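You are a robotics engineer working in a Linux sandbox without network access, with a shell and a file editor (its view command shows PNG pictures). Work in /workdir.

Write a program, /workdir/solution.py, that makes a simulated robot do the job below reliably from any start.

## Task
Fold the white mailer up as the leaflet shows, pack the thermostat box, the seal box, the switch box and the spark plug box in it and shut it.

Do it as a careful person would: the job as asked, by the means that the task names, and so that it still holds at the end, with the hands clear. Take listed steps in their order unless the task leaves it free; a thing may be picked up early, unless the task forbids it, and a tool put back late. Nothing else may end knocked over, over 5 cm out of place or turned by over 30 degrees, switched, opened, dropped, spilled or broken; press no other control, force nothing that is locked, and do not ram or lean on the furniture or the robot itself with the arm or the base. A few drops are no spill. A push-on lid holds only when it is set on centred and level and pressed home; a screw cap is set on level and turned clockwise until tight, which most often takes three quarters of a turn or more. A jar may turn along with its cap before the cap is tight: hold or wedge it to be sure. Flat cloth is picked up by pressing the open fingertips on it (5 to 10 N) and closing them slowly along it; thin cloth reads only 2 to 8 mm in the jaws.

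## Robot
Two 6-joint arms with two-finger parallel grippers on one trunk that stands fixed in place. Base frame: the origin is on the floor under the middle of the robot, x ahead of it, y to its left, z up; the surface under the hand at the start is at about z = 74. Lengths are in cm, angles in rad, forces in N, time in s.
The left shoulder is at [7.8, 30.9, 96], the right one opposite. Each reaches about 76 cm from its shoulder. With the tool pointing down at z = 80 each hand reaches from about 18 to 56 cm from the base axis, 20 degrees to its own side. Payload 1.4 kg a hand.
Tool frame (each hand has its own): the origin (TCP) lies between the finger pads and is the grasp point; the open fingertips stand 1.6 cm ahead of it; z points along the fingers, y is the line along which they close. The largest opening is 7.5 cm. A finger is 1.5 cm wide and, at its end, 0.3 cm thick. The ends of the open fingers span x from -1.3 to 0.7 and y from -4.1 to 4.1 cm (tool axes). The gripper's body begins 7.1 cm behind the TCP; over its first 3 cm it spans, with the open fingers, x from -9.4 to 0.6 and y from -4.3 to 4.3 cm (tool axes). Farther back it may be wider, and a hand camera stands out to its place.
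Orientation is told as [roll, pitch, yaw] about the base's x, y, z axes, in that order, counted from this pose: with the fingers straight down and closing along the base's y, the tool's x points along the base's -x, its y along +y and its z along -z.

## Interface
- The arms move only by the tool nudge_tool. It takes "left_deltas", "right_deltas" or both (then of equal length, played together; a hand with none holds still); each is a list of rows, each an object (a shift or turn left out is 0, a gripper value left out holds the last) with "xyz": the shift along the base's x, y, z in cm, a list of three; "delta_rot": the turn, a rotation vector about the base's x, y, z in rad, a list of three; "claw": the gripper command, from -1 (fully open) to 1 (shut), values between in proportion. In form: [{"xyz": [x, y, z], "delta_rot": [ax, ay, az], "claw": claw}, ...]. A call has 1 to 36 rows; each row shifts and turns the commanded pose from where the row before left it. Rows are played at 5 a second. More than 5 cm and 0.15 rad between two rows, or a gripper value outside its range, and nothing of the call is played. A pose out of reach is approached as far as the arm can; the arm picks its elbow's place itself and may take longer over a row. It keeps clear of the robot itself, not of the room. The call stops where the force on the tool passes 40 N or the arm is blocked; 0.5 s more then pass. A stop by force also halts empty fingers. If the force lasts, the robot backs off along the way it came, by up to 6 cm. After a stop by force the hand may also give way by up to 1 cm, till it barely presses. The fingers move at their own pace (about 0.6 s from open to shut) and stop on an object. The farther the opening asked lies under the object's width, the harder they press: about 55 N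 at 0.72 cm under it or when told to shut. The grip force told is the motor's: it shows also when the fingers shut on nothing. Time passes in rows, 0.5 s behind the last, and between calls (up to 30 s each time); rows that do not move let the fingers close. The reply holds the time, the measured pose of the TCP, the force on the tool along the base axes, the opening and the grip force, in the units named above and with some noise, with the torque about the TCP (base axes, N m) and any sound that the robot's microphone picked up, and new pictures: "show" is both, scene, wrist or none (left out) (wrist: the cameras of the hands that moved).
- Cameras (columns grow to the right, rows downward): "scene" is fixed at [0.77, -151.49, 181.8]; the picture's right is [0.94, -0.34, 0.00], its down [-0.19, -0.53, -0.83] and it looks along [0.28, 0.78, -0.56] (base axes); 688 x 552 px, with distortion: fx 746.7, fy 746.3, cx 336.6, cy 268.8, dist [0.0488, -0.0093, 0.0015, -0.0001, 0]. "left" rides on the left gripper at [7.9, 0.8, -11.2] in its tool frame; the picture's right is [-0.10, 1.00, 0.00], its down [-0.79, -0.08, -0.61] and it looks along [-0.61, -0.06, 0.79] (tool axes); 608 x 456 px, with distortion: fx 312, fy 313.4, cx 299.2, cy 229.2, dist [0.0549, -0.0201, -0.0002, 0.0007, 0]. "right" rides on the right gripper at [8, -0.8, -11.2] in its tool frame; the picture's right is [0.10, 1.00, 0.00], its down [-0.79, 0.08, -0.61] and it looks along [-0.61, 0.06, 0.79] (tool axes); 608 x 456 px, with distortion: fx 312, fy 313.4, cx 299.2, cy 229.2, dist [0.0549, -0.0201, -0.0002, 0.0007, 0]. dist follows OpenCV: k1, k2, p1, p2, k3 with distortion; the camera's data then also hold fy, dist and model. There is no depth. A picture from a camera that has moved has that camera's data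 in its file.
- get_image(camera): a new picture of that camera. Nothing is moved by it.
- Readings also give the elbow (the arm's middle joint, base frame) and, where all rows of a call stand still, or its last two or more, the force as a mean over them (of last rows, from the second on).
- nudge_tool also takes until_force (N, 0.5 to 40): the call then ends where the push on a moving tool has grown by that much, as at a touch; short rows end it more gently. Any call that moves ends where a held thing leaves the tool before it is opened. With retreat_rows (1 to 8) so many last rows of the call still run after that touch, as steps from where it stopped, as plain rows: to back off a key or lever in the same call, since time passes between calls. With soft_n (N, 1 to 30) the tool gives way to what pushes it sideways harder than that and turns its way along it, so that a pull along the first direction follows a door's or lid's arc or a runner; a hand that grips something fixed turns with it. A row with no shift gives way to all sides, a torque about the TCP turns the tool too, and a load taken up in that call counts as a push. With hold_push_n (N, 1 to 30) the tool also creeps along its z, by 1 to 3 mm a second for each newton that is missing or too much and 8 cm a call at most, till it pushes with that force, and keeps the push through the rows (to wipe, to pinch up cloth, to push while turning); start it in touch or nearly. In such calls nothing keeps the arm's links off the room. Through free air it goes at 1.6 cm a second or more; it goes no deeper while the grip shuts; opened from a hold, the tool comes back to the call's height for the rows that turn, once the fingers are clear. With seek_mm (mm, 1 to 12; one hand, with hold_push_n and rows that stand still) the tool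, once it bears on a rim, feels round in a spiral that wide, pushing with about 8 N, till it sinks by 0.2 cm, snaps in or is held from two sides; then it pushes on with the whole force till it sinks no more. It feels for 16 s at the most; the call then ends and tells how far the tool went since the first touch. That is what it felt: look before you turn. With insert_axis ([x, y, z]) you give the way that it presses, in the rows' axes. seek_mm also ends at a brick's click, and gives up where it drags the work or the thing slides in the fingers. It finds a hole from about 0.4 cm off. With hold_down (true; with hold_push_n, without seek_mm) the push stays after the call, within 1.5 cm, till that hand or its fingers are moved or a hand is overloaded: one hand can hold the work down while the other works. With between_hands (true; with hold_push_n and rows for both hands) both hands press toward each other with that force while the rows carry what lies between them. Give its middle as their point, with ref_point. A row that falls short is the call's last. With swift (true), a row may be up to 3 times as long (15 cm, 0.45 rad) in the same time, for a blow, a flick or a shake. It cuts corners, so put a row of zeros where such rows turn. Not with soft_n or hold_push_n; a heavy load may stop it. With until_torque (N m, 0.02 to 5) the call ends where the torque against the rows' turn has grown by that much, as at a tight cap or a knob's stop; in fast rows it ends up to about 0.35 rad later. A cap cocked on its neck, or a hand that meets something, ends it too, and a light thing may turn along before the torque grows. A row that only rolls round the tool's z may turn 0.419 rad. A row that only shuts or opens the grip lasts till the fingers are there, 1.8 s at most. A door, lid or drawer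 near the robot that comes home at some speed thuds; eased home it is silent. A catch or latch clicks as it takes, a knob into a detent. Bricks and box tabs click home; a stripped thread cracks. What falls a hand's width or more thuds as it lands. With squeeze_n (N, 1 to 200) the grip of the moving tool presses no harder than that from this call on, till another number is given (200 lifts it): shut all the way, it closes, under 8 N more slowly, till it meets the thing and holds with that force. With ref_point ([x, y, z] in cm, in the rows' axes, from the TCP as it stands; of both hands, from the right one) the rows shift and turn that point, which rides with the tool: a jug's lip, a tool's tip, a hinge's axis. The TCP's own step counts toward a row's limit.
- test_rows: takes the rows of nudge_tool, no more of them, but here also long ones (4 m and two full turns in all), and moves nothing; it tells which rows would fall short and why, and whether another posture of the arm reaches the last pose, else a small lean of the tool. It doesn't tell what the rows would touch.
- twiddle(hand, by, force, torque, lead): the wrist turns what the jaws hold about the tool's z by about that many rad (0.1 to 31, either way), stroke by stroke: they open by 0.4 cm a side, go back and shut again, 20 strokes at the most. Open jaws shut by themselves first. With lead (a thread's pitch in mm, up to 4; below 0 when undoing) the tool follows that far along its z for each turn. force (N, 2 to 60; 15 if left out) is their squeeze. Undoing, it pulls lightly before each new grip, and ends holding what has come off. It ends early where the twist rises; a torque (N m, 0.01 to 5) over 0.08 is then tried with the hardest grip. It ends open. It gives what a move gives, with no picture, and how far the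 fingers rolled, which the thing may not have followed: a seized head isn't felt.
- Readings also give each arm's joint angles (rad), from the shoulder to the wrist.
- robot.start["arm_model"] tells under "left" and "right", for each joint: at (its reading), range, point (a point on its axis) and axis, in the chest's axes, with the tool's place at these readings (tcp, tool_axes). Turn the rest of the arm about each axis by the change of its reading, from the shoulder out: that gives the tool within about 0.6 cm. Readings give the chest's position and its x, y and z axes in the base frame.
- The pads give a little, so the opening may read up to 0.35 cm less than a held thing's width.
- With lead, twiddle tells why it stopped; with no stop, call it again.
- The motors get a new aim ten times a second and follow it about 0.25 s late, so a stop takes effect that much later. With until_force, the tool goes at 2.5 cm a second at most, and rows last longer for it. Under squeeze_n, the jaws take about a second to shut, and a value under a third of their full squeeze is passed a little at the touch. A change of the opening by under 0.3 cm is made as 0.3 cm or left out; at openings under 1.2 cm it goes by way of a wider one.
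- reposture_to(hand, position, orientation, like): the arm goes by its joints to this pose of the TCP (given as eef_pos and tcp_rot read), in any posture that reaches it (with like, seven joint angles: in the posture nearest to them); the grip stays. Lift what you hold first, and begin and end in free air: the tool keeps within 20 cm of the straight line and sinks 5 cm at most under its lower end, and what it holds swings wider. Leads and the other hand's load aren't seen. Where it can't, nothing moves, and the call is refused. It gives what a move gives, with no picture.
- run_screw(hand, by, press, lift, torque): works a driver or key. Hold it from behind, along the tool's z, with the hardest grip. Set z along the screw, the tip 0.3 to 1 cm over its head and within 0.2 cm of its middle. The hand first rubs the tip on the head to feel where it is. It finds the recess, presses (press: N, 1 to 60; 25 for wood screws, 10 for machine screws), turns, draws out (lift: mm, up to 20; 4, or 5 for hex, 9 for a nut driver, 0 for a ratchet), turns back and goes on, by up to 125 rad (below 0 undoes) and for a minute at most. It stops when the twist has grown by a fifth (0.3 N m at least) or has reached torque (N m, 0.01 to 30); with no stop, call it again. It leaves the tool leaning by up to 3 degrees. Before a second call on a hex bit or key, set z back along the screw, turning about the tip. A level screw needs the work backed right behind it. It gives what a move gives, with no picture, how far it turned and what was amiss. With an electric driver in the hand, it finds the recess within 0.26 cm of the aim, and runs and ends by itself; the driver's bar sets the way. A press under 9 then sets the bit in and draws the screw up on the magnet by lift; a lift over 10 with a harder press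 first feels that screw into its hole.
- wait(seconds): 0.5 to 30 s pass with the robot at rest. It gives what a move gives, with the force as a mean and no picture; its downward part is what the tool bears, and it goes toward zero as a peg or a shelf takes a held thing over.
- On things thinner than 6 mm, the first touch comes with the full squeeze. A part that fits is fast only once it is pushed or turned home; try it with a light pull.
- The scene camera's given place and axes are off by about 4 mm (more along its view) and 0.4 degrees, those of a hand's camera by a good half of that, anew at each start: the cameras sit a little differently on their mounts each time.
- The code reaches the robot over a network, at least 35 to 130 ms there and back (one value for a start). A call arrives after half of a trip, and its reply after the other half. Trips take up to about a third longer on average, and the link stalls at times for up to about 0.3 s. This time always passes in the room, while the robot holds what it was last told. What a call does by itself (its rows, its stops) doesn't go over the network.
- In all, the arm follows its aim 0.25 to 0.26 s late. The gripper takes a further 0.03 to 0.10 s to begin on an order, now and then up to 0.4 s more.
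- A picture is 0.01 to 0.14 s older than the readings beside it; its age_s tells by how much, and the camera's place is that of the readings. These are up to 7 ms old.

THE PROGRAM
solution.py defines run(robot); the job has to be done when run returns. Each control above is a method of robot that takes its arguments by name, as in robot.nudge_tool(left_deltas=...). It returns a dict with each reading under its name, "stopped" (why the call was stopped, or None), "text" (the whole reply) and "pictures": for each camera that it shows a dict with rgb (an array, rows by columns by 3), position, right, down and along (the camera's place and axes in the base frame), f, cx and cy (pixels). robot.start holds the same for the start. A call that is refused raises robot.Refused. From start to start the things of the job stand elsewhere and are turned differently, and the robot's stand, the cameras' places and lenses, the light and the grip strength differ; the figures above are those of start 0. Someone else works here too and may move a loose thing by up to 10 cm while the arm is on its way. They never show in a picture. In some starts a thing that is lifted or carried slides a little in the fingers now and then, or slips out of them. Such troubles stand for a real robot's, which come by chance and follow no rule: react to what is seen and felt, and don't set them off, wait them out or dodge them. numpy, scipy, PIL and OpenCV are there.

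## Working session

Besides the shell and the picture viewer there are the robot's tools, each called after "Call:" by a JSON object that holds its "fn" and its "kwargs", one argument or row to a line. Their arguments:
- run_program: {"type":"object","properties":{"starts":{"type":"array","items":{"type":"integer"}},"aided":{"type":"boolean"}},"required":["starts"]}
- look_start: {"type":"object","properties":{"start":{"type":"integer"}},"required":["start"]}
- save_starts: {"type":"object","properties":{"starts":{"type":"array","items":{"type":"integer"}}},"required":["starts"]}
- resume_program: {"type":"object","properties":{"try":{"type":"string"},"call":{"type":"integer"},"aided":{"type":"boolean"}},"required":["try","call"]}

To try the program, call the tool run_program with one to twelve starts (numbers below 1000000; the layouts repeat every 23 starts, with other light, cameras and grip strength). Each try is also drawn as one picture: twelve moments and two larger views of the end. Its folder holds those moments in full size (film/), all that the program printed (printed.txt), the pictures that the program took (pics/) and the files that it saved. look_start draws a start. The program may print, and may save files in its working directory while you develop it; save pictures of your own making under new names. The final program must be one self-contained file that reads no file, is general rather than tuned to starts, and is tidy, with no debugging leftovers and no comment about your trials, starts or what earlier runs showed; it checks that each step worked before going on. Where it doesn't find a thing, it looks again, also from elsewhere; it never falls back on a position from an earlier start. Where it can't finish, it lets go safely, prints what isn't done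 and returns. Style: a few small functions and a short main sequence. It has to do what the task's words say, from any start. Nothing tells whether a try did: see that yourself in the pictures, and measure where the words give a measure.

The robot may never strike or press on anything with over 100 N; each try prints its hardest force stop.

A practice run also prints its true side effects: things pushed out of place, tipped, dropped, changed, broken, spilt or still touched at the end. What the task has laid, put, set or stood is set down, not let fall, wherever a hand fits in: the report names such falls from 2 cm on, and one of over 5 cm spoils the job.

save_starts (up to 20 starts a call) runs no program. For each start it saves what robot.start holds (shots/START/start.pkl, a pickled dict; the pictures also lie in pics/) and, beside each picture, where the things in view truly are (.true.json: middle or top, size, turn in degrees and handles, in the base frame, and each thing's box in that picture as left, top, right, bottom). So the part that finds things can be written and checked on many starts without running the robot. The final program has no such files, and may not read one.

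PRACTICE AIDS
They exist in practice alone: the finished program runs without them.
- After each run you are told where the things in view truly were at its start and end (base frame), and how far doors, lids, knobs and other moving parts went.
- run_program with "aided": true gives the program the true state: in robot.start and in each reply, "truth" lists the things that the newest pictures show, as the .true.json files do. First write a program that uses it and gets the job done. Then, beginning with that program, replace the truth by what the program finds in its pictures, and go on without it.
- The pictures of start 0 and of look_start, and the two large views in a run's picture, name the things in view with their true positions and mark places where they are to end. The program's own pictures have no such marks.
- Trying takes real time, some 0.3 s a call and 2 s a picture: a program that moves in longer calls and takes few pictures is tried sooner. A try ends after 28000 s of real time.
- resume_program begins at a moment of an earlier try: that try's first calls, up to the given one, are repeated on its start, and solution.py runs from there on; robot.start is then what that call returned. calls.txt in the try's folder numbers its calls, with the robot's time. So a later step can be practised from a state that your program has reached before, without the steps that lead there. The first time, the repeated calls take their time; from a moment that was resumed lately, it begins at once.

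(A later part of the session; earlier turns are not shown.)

Call:
{"fn": "run_program", "kwargs": {
  "starts": [1015,1016,1018,1020,1021,1022]
}}

```text
start 1015: the program ran to its end; ended at 949 s after 599 calls; force stops 0; side effects: none; picture: runs/070_start1015/film.png
truly, at the start (base frame, cm): white mailer middle [49.9, 5.4, 74.1], turned 110.0 degrees; thermostat box middle [52.1, 24.6, 75.3], turned -96.0 degrees; white mailer inside top [49.5, 5.3, 74.3], turned 110.0 degrees; seal box middle [62.4, 26.3, 74.9], turned -100.0 degrees; switch box middle [37.8, -17.3, 75.3], turned 65.0 degrees; spark plug box middle [51.7, -38.8, 75.1], turned -155.0 degrees; nail brush middle [60.9, -40.0, 75.7], turned -85.0 degrees; white mailer right inner wall middle [43.7, 22.5, 74.1], turned to -0.0 degrees (shut 90.0, open 0.0); white mailer right wall top middle [44.7, 19.5, 74.1], turned to -0.0 degrees (shut 90.0, open 0.0); white mailer right outer wall middle [45.9, 16.5, 74.1], turned to -0.0 degrees (shut 90.0, open 0.0)
truly, at the end (base frame, cm): white mailer left wall top middle [41.9, 9.6, 80.0], turned to 84.2 degrees (shut 90.0, open 0.0); white mailer right wall top middle [41.4, -7.5, 80.0], turned to 80.7 degrees (shut 90.0, open 0.0); white mailer left outer wall middle [41.9, 9.9, 77.1], turned to 89.5 degrees (shut 90.0, open 0.0); white mailer left inner wall middle [41.9, 9.2, 77.2], turned to 95.0 degrees (shut 90.0, open 0.0); white mailer left lid wing middle [42.0, 8.4, 77.6], turned to 98.3 degrees (shut 90.0, open 0.0); white mailer right outer wall middle [41.4, -7.8, 77.1], turned to 89.6 degrees (shut 90.0, open 0.0); white mailer right inner wall middle [41.4, -7.1, 77.2], turned to 98.4 degrees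 (shut 90.0, open 0.0); white mailer right lid wing middle [41.5, -6.5, 77.6], turned to 95.2 degrees (shut 90.0, open 0.0); white mailer lid middle [41.7, 1.0, 79.7], turned to 91.4 degrees (shut 90.0, open 0.0); white mailer front wall middle [36.4, 1.2, 77.0], turned to 89.2 degrees (shut 90.0, open 0.0); white mailer tuck flap middle [36.7, 1.2, 76.9], turned to 88.2 degrees (shut 90.0, open 0.0); white mailer back wall middle [46.7, 0.9, 77.1], turned to 91.2 degrees (shut 90.0, open 0.0); nail brush middle [60.9, -40.0, 75.7], turned -85.0 degrees
truly, parts that move: white mailer right inner wall turns from 90 (shut) to 0 (open) degrees: -0 at the start, -0 to 110.5 on the way, 98.4 at the end; white mailer right wall top turns from 90 (shut) to 0 (open) degrees: -0 at the start, -0 to 99.2 on the way, 80.7 at the end; white mailer right outer wall turns from 90 (shut) to 0 (open) degrees: -0 at the start, -0 to 90.4 on the way, 89.6 at the end; white mailer right back ear turns from 90 (shut) to 0 (open) degrees: 0 at the start, -53.7 to 151.8 on the way, 89.5 at the end; white mailer right lid wing turns from 90 (shut) to 0 (open) degrees: 0 at the start, 0 to 164.7 on the way, 95.2 at the end; white mailer left lid wing turns from 90 (shut) to 0 (open) degrees: 0 at the start, 0 to 170.9 on the way, 98.3 at the end; white mailer left back ear turns from 90 (shut) to 0 (open) degrees: 0 at the start, -53.7 to 140.4 on the way, 89.5 at the end; white mailer right front ear turns from 90 (shut) to 0 (open) degrees: -0 at the start, -9.9 to 159.3 on the way, 89.4 at the end

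start 1016: the program ran to its end; ended at 989 s after 587 calls; force stops 0; side effects: none; picture: runs/070_start1016/film.png
truly, at the start (base frame, cm): white mailer middle [46.0, -11.7, 74.1], turned -146.0 degrees; thermostat box middle [40.1, 29.8, 75.3], turned 40.0 degrees; white mailer inside top [46.2, -12.0, 74.3], turned -146.0 degrees; seal box middle [36.1, 10.7, 74.9], turned -91.0 degrees; switch box middle [37.8, -31.7, 75.3], turned 127.0 degrees; spark plug box middle [30.8, -39.3, 75.1], turned -169.0 degrees; white mailer right inner wall middle [31.0, -21.9, 74.1], turned to -0.0 degrees (shut 90.0, open 0.0); white mailer right wall top middle [33.6, -20.1, 74.1], turned to -0.0 degrees (shut 90.0, open 0.0); white mailer right outer wall middle [36.3, -18.3, 74.1], turned to -0.0 degrees (shut 90.0, open 0.0); white mailer right back ear middle [41.6, -24.2, 74.1], turned to 0.0 degrees (shut 90.0, open 0.0); white mailer right front ear middle [32.7, -11.2, 74.1], turned to -0.0 degrees (shut 90.0, open 0.0); white mailer right lid wing middle [46.9, -30.4, 74.1], turned to 0.0 degrees (shut 90.0, open 0.0); white mailer back wall middle [50.5, -18.3, 74.1], turned to -0.0 degrees (shut 90.0, open 0.0); white mailer front wall middle [41.5, -5.0, 74.1], turned to 0.0 degrees (shut 90.0, open 0.0); white mailer lid middle [55.0, -24.9, 74.1], turned to -0.0 degrees (shut 90.0, open 0.0); white mailer left front ear middle [50.4, 0.9, 74.1], turned to -0.0 degrees (shut 90.0, open 0.0)
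truly, at the end (base frame, cm): white mailer right wall top middle [40.9, -8.7, 80.0], turned to 82.7 degrees (shut 90.0, open 0.0); white mailer left wall top middle [42.2, 8.3, 80.0], turned to 84.9 degrees (shut 90.0, open 0.0); white mailer right outer wall middle [40.9, -9.1, 77.1], turned to 89.6 degrees (shut 90.0, open 0.0); white mailer left outer wall middle [42.2, 8.6, 77.1], turned to 89.5 degrees (shut 90.0, open 0.0); white mailer right inner wall middle [40.9, -8.4, 77.2], turned to 96.6 degrees (shut 90.0, open 0.0); white mailer left inner wall middle [42.2, 7.9, 77.2], turned to 94.3 degrees (shut 90.0, open 0.0); white mailer left lid wing middle [42.2, 7.2, 77.6], turned to 95.5 degrees (shut 90.0, open 0.0); white mailer right lid wing middle [41.1, -7.6, 77.6], turned to 98.9 degrees (shut 90.0, open 0.0); white mailer lid middle [41.6, -0.2, 79.7], turned to 91.4 degrees (shut 90.0, open 0.0); white mailer front wall middle [36.4, 0.2, 77.0], turned to 89.1 degrees (shut 90.0, open 0.0); white mailer tuck flap middle [36.7, 0.1, 76.9], turned to 88.2 degrees (shut 90.0, open 0.0); white mailer back wall middle [46.6, -0.6, 77.1], turned to 91.3 degrees (shut 90.0, open 0.0); nail brush middle [55.9, -45.0, 75.7], turned -85.0 degrees; sponge middle [65.9, 31.0, 75.6]
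truly, parts that move: white mailer right inner wall turns from 90 (shut) to 0 (open) degrees: -0 at the start, -0 to 110.2 on the way, 96.6 at the end; white mailer right wall top turns from 90 (shut) to 0 (open) degrees: -0 at the start, -0 to 99.3 on the way, 82.7 at the end; white mailer right outer wall turns from 90 (shut) to 0 (open) degrees: -0 at the start, -0 to 90.4 on the way, 89.6 at the end; white mailer right back ear turns from 90 (shut) to 0 (open) degrees: 0 at the start, -68.2 to 153.8 on the way, 89.5 at the end; white mailer right front ear turns from 90 (shut) to 0 (open) degrees: -0 at the start, -12.9 to 157.9 on the way, 89.4 at the end; white mailer right lid wing turns from 90 (shut) to 0 (open) degrees: 0 at the start, -1.4 to 170.9 on the way, 98.9 at the end; white mailer back wall turns from 90 (shut) to 0 (open) degrees: -0 at the start, -0 to 158 on the way, 91.3 at the end; white mailer front wall turns from 90 (shut) to 0 (open) degrees: 0 at the start, -0.1 to 141 on the way, 89.1 at the end

start 1018: the program ran to its end; ended at 863 s after 520 calls; force stops 0; side effects: none; picture: runs/070_start1018/film.png
truly, at the start (base frame, cm): white mailer middle [44.2, 12.3, 74.1], turned 103.0 degrees; thermostat box middle [52.3, 45.9, 75.3], turned -41.0 degrees; white mailer inside top [43.8, 12.2, 74.3], turned 103.0 degrees; seal box middle [30.9, 45.4, 74.9], turned -75.0 degrees; switch box middle [42.6, -14.4, 75.3], turned -168.0 degrees; spark plug box middle [44.7, -37.8, 75.1], turned 114.0 degrees; white mailer left lid wing middle [30.9, -0.9, 74.1], turned to 0.0 degrees (shut 90.0, open 0.0); white mailer right inner wall middle [40.0, 30.0, 74.1], turned to -0.0 degrees (shut 90.0, open 0.0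); white mailer right wall top middle [40.7, 26.9, 74.1], turned to -0.0 degrees (shut 90.0, open 0.0); white mailer right outer wall middle [41.5, 23.8, 74.1], turned to -0.0 degrees (shut 90.0, open 0.0); white mailer tuck flap middle [21.4, 6.9, 74.1], turned to -0.0 degrees (shut 90.0, open 0.0); white mailer lid middle [28.7, 8.7, 74.1], turned to -0.0 degrees (shut 90.0, open 0.0); white mailer right back ear middle [34.0, 21.0, 74.1], turned to 0.0 degrees (shut 90.0, open 0.0); white mailer left back ear middle [39.0, 0.1, 74.1], turned to 0.0 degrees (shut 90.0, open 0.0); white mailer right front ear middle [49.4, 24.6, 74.1], turned to -0.0 degrees (shut 90.0, open 0.0); white mailer back wall middle [36.3, 10.5, 74.1], turned to -0.0 degrees (shut 90.0, open 0.0)
truly, at the end (base frame, cm): white mailer left wall top middle [40.7, 9.5, 80.0], turned to 83.4 degrees (shut 90.0, open 0.0); white mailer right wall top middle [39.4, -7.5, 80.0], turned to 85.1 degrees (shut 90.0, open 0.0); white mailer left outer wall middle [40.7, 9.8, 77.1], turned to 89.6 degrees (shut 90.0, open 0.0); white mailer left lid wing middle [40.7, 8.7, 77.6], turned to 89.0 degrees (shut 90.0, open 0.0); white mailer left inner wall middle [40.6, 9.1, 77.2], turned to 95.8 degrees (shut 90.0, open 0.0); white mailer right outer wall middle [39.3, -7.9, 77.1], turned to 89.5 degrees (shut 90.0, open 0.0); white mailer right inner wall middle [39.4, -7.2, 77.2], turned to 94.2 degrees (shut 90.0, open 0.0); white mailer right lid wing middle [39.6, -6.5, 77.6], turned to 94.9 degrees (shut 90.0, open 0.0); white mailer lid middle [40.1, 1.0, 79.7], turned to 91.5 degrees (shut 90.0, open 0.0); white mailer front wall middle [34.8, 1.4, 77.0], turned to 89.3 degrees (shut 90.0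, open 0.0); white mailer tuck flap middle [35.1, 1.3, 76.9], turned to 88.1 degrees (shut 90.0, open 0.0); white mailer back wall middle [45.1, 0.6, 77.1], turned to 91.2 degrees (shut 90.0, open 0.0); nail brush middle [55.9, -30.0, 75.7], turned -85.0 degrees
truly, parts that move: white mailer left lid wing turns from 90 (shut) to 0 (open) degrees: 0 at the start, 0 to 169.2 on the way, 89 at the end; white mailer right inner wall turns from 90 (shut) to 0 (open) degrees: -0 at the start, -0 to 110.9 on the way, 94.2 at the end; white mailer right wall top turns from 90 (shut) to 0 (open) degrees: -0 at the start, -0 to 96.6 on the way, 85.1 at the end; white mailer right outer wall turns from 90 (shut) to 0 (open) degrees: -0 at the start, -0 to 90.4 on the way, 89.5 at the end; white mailer tuck flap turns from 90 (shut) to 0 (open) degrees: -0 at the start, -0 to 122 on the way, 88.1 at the end; white mailer lid turns from 90 (shut) to 0 (open) degrees: -0 at the start, -12.8 to 91.5 on the way, 91.5 at the end; white mailer right back ear turns from 90 (shut) to 0 (open) degrees: 0 at the start, -57 to 152.7 on the way, 89.5 at the end; white mailer left back ear turns from 90 (shut) to 0 (open) degrees: 0 at the start, -57 to 144.3 on the way, 89.5 at the end

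start 1020: the program ran to its end; ended at 954 s after 587 calls; force stops 0; side effects: none; picture: runs/070_start1020/film.png
truly, at the start (base frame, cm): white mailer middle [46.6, 3.6, 74.1], turned -61.0 degrees; thermostat box middle [49.7, 43.4, 75.3], turned 147.0 degrees; white mailer inside top [46.9, 3.8, 74.3], turned -61.0 degrees; seal box middle [47.3, 24.9, 74.9], turned -7.0 degrees; switch box middle [41.9, -16.4, 75.3], turned 167.0 degrees; spark plug box middle [41.0, -27.4, 75.1], turned 172.0 degrees; white mailer left wall top middle [39.3, 16.7, 74.1], turned to -0.0 degrees (shut 90.0, open 0.0); white mailer left inner wall middle [37.8, 19.4, 74.1], turned to -0.0 degrees (shut 90.0, open 0.0); white mailer left outer wall middle [40.9, 13.8, 74.1], turned to -0.0 degrees (shut 90.0, open 0.0); white mailer left front ear middle [34.4, 9.1, 74.1], turned to -0.0 degrees (shut 90.0, open 0.0); white mailer left back ear middle [48.3, 16.8, 74.1], turned to 0.0 degrees (shut 90.0, open 0.0); white mailer front wall middle [39.6, -0.3, 74.1], turned to 0.0 degrees (shut 90.0, open 0.0); white mailer back wall middle [53.6, 7.5, 74.1], turned to -0.0 degrees (shut 90.0, open 0.0); white mailer left lid wing middle [55.8, 19.9, 74.1], turned to 0.0 degrees (shut 90.0, open 0.0); white mailer right front ear middle [44.9, -9.7, 74.1], turned to -0.0 degrees (shut 90.0, open 0.0); white mailer lid middle [60.5, 11.3, 74.1], turned to -0.0 degrees (shut 90.0, open 0.0)
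truly, at the end (base frame, cm): white mailer left wall top middle [41.5, 9.4, 80.0], turned to 82.8 degrees (shut 90.0, open 0.0); white mailer right wall top middle [41.4, -7.6, 80.0], turned to 84.3 degrees (shut 90.0, open 0.0); white mailer left outer wall middle [41.5, 9.7, 77.1], turned to 89.6 degrees (shut 90.0, open 0.0); white mailer left inner wall middle [41.5, 9.0, 77.2], turned to 96.4 degrees (shut 90.0, open 0.0); white mailer left lid wing middle [41.6, 8.2, 77.6], turned to 99.5 degrees (shut 90.0, open 0.0); white mailer right outer wall middle [41.4, -8.0, 77.1], turned to 89.5 degrees (shut 90.0, open 0.0); white mailer right inner wall middle [41.4, -7.3, 77.2], turned to 94.9 degrees (shut 90.0, open 0.0); white mailer right lid wing middle [41.5, -6.6, 77.6], turned to 96.8 degrees (shut 90.0, open 0.0); white mailer lid middle [41.5, 0.9, 79.7], turned to 91.5 degrees (shut 90.0, open 0.0); white mailer front wall middle [36.3, 0.9, 77.0], turned to 89.2 degrees (shut 90.0, open 0.0); white mailer tuck flap middle [36.6, 0.9, 76.9], turned to 88.1 degrees (shut 90.0, open 0.0); white mailer back wall middle [46.5, 0.8, 77.1], turned to 91.2 degrees (shut 90.0, open 0.0); nail brush middle [60.9, -35.0, 75.7], turned -85.0 degrees
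truly, parts that move: white mailer left wall top turns from 90 (shut) to 0 (open) degrees: -0 at the start, -0 to 99.3 on the way, 82.8 at the end; white mailer left inner wall turns from 90 (shut) to 0 (open) degrees: -0 at the start, -0 to 110.7 on the way, 96.4 at the end; white mailer left outer wall turns from 90 (shut) to 0 (open) degrees: -0 at the start, -0 to 90.5 on the way, 89.6 at the end; white mailer left front ear turns from 90 (shut) to 0 (open) degrees: -0 at the start, -12.6 to 160.8 on the way, 89.4 at the end; white mailer left back ear turns from 90 (shut) to 0 (open) degrees: 0 at the start, -59.1 to 152.3 on the way, 89.5 at the end; white mailer front wall turns from 90 (shut) to 0 (open) degrees: 0 at the start, 0 to 140.9 on the way, 89.2 at the end; white mailer back wall turns from 90 (shut) to 0 (open) degrees: -0 at the start, -0 to 155.1 on the way, 91.2 at the end; white mailer left lid wing turns from 90 (shut) to 0 (open) degrees: 0 at the start, 0 to 172 on the way, 99.5 at the end

start 1021: the program ran to its end; ended at 1098 s after 693 calls; force stops 1, the hardest at 40 N; side effects: none; picture: runs/070_start1021/film.png
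truly, at the start (base frame, cm): white mailer middle [39.4, -4.5, 74.1], turned -91.0 degrees; thermostat box middle [35.1, 28.5, 75.3], turned 165.0 degrees; white mailer inside top [39.8, -4.5, 74.3], turned -91.0 degrees; seal box middle [52.8, 32.2, 74.9], turned -61.0 degrees; switch box middle [40.7, -30.8, 75.3], turned 60.0 degrees; spark plug box middle [45.7, -41.7, 75.1], turned 151.0 degrees; white mailer right inner wall middle [39.0, -22.6, 74.1], turned to -0.0 degrees (shut 90.0, open 0.0); white mailer right wall top middle [39.1, -19.4, 74.1], turned to -0.0 degrees (shut 90.0, open 0.0); white mailer right outer wall middle [39.2, -16.2, 74.1], turned to -0.0 degrees (shut 90.0, open 0.0); white mailer right front ear middle [31.3, -15.0, 74.1], turned to -0.0 degrees (shut 90.0, open 0.0); white mailer right back ear middle [47.1, -15.4, 74.1], turned to 0.0 degrees (shut 90.0, open 0.0); white mailer left front ear middle [31.8, 6.5, 74.1], turned to -0.0 degrees (shut 90.0, open 0.0); white mailer front wall middle [31.4, -4.3, 74.1], turned to 0.0 degrees (shut 90.0, open 0.0); white mailer left outer wall middle [39.7, 7.3, 74.1], turned to -0.0 degrees (shut 90.0, open 0.0); white mailer left wall top middle [39.8, 10.5, 74.1], turned to -0.0 degrees (shut 90.0, open 0.0); white mailer right lid wing middle [55.2, -14.7, 74.1], turned to 0.0 degrees (shut 90.0, open 0.0)
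truly, at the end (base frame, cm): white mailer right wall top middle [40.8, -8.9, 80.0], turned to 80.8 degrees (shut 90.0, open 0.0); white mailer left wall top middle [41.5, 8.2, 80.0], turned to 81.5 degrees (shut 90.0, open 0.0); white mailer right outer wall middle [40.8, -9.2, 77.1], turned to 89.6 degrees (shut 90.0, open 0.0); white mailer right inner wall middle [40.8, -8.5, 77.2], turned to 98.4 degrees (shut 90.0, open 0.0); white mailer left outer wall middle [41.5, 8.5, 77.1], turned to 89.6 degrees (shut 90.0, open 0.0); white mailer right lid wing middle [40.9, -7.8, 77.6], turned to 96.8 degrees (shut 90.0, open 0.0); white mailer left inner wall middle [41.5, 7.8, 77.2], turned to 97.7 degrees (shut 90.0, open 0.0); white mailer left lid wing middle [41.6, 7.1, 77.6], turned to 96.5 degrees (shut 90.0, open 0.0); white mailer lid middle [41.2, -0.4, 79.7], turned to 91.4 degrees (shut 90.0, open 0.0); white mailer front wall middle [36.0, -0.1, 77.0], turned to 89.2 degrees (shut 90.0, open 0.0); white mailer tuck flap middle [36.3, -0.1, 76.9], turned to 88.1 degrees (shut 90.0, open 0.0); white mailer back wall middle [46.2, -0.6, 77.1], turned to 91.2 degrees (shut 90.0, open 0.0); nail brush middle [55.9, -45.0, 75.7], turned -85.0 degrees; sponge middle [65.9, 31.0, 75.6]
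truly, parts that move: white mailer right inner wall turns from 90 (shut) to 0 (open) degrees: -0 at the start, -0 to 110.7 on the way, 98.4 at the end; white mailer right wall top turns from 90 (shut) to 0 (open) degrees: -0 at the start, -0 to 98.3 on the way, 80.8 at the end; white mailer right outer wall turns from 90 (shut) to 0 (open) degrees: -0 at the start, -0 to 90.4 on the way, 89.6 at the end; white mailer right front ear turns from 90 (shut) to 0 (open) degrees: -0 at the start, -16.1 to 157.4 on the way, 89.4 at the end; white mailer right back ear turns from 90 (shut) to 0 (open) degrees: 0 at the start, -66.7 to 155.6 on the way, 89.5 at the end; white mailer left front ear turns from 90 (shut) to 0 (open) degrees: -0 at the start, -16.1 to 153.2 on the way, 89.4 at the end; white mailer front wall turns from 90 (shut) to 0 (open) degrees: 0 at the start, 0 to 142.2 on the way, 89.2 at the end; white mailer left outer wall turns from 90 (shut) to 0 (open) degrees: -0 at the start, -0 to 90.4 on the way, 89.6 at the end

start 1022: the program ran to its end; ended at 934 s after 591 calls; force stops 0; side effects: none; picture: runs/070_start1022/film.png
truly, at the start (base frame, cm): white mailer middle [42.2, -2.6, 74.1], turned -86.0 degrees; thermostat box middle [49.8, 17.7, 75.3], turned 45.0 degrees; white mailer inside top [42.6, -2.6, 74.3], turned -86.0 degrees; seal box middle [53.3, 30.8, 74.9], turned -37.0 degrees; switch box middle [35.6, -35.3, 75.3], turned 53.0 degrees; spark plug box middle [32.7, -54.9, 75.1], turned -136.0 degrees; white mailer left front ear middle [33.6, 7.6, 74.1], turned to -0.0 degrees (shut 90.0, open 0.0); white mailer right front ear middle [35.0, -13.8, 74.1], turned to -0.0 degrees (shut 90.0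, open 0.0); white mailer right wall top middle [43.1, -17.5, 74.1], turned to -0.0 degrees (shut 90.0, open 0.0); white mailer right inner wall middle [43.3, -20.7, 74.1], turned to -0.0 degrees (shut 90.0, open 0.0); white mailer right outer wall middle [42.9, -14.3, 74.1], turned to -0.0 degrees (shut 90.0, open 0.0); white mailer left outer wall middle [41.4, 9.1, 74.1], turned to -0.0 degrees (shut 90.0, open 0.0); white mailer left wall top middle [41.2, 12.4, 74.1], turned to -0.0 degrees (shut 90.0, open 0.0); white mailer left inner wall middle [41.0, 15.5, 74.1], turned to -0.0 degrees (shut 90.0, open 0.0); white mailer front wall middle [34.2, -3.1, 74.1], turned to 0.0 degrees (shut 90.0, open 0.0); white mailer right back ear middle [50.8, -12.8, 74.1], turned to 0.0 degrees (shut 90.0, open 0.0)
truly, at the end (base frame, cm): white mailer left wall top middle [41.5, 9.8, 80.0], turned to 85.3 degrees (shut 90.0, open 0.0); white mailer right wall top middle [41.3, -7.2, 80.0], turned to 82.1 degrees (shut 90.0, open 0.0); white mailer left outer wall middle [41.5, 10.2, 77.1], turned to 89.5 degrees (shut 90.0, open 0.0); white mailer left inner wall middle [41.5, 9.5, 77.2], turned to 94.0 degrees (shut 90.0, open 0.0); white mailer left lid wing middle [41.6, 8.7, 77.6], turned to 99.6 degrees (shut 90.0, open 0.0); white mailer right outer wall middle [41.2, -7.5, 77.1], turned to 89.6 degrees (shut 90.0, open 0.0); white mailer right inner wall middle [41.3, -6.8, 77.2], turned to 97.1 degrees (shut 90.0, open 0.0); white mailer right lid wing middle [41.4, -6.2, 77.6], turned to 94.5 degrees (shut 90.0, open 0.0); white mailer lid middle [41.4, 1.3, 79.7], turned to 91.4 degrees (shut 90.0, open 0.0); white mailer front wall middle [36.2, 1.4, 77.0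], turned to 89.1 degrees (shut 90.0, open 0.0); white mailer tuck flap middle [36.5, 1.4, 76.9], turned to 88.2 degrees (shut 90.0, open 0.0); white mailer back wall middle [46.5, 1.3, 77.1], turned to 91.3 degrees (shut 90.0, open 0.0); nail brush middle [55.9, -45.0, 75.7], turned -85.0 degrees; sponge middle [65.9, 31.0, 75.6]
truly, parts that move: white mailer left front ear turns from 90 (shut) to 0 (open) degrees: -0 at the start, -19.8 to 159.5 on the way, 89.4 at the end; white mailer right front ear turns from 90 (shut) to 0 (open) degrees: -0 at the start, -19.8 to 154.3 on the way, 89.4 at the end; white mailer right wall top turns from 90 (shut) to 0 (open) degrees: -0 at the start, -0 to 97.2 on the way, 82.1 at the end; white mailer right inner wall turns from 90 (shut) to 0 (open) degrees: -0 at the start, -0 to 110 on the way, 97.1 at the end; white mailer right outer wall turns from 90 (shut) to 0 (open) degrees: -0 at the start, -0 to 90.4 on the way, 89.6 at the end; white mailer left outer wall turns from 90 (shut) to 0 (open) degrees: -0 at the start, -0 to 90.4 on the way, 89.5 at the end; white mailer left wall top turns from 90 (shut) to 0 (open) degrees: -0 at the start, -0 to 98.3 on the way, 85.3 at the end; white mailer left inner wall turns from 90 (shut) to 0 (open) degrees: -0 at the start, -0 to 110.8 on the way, 94 at the end
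```

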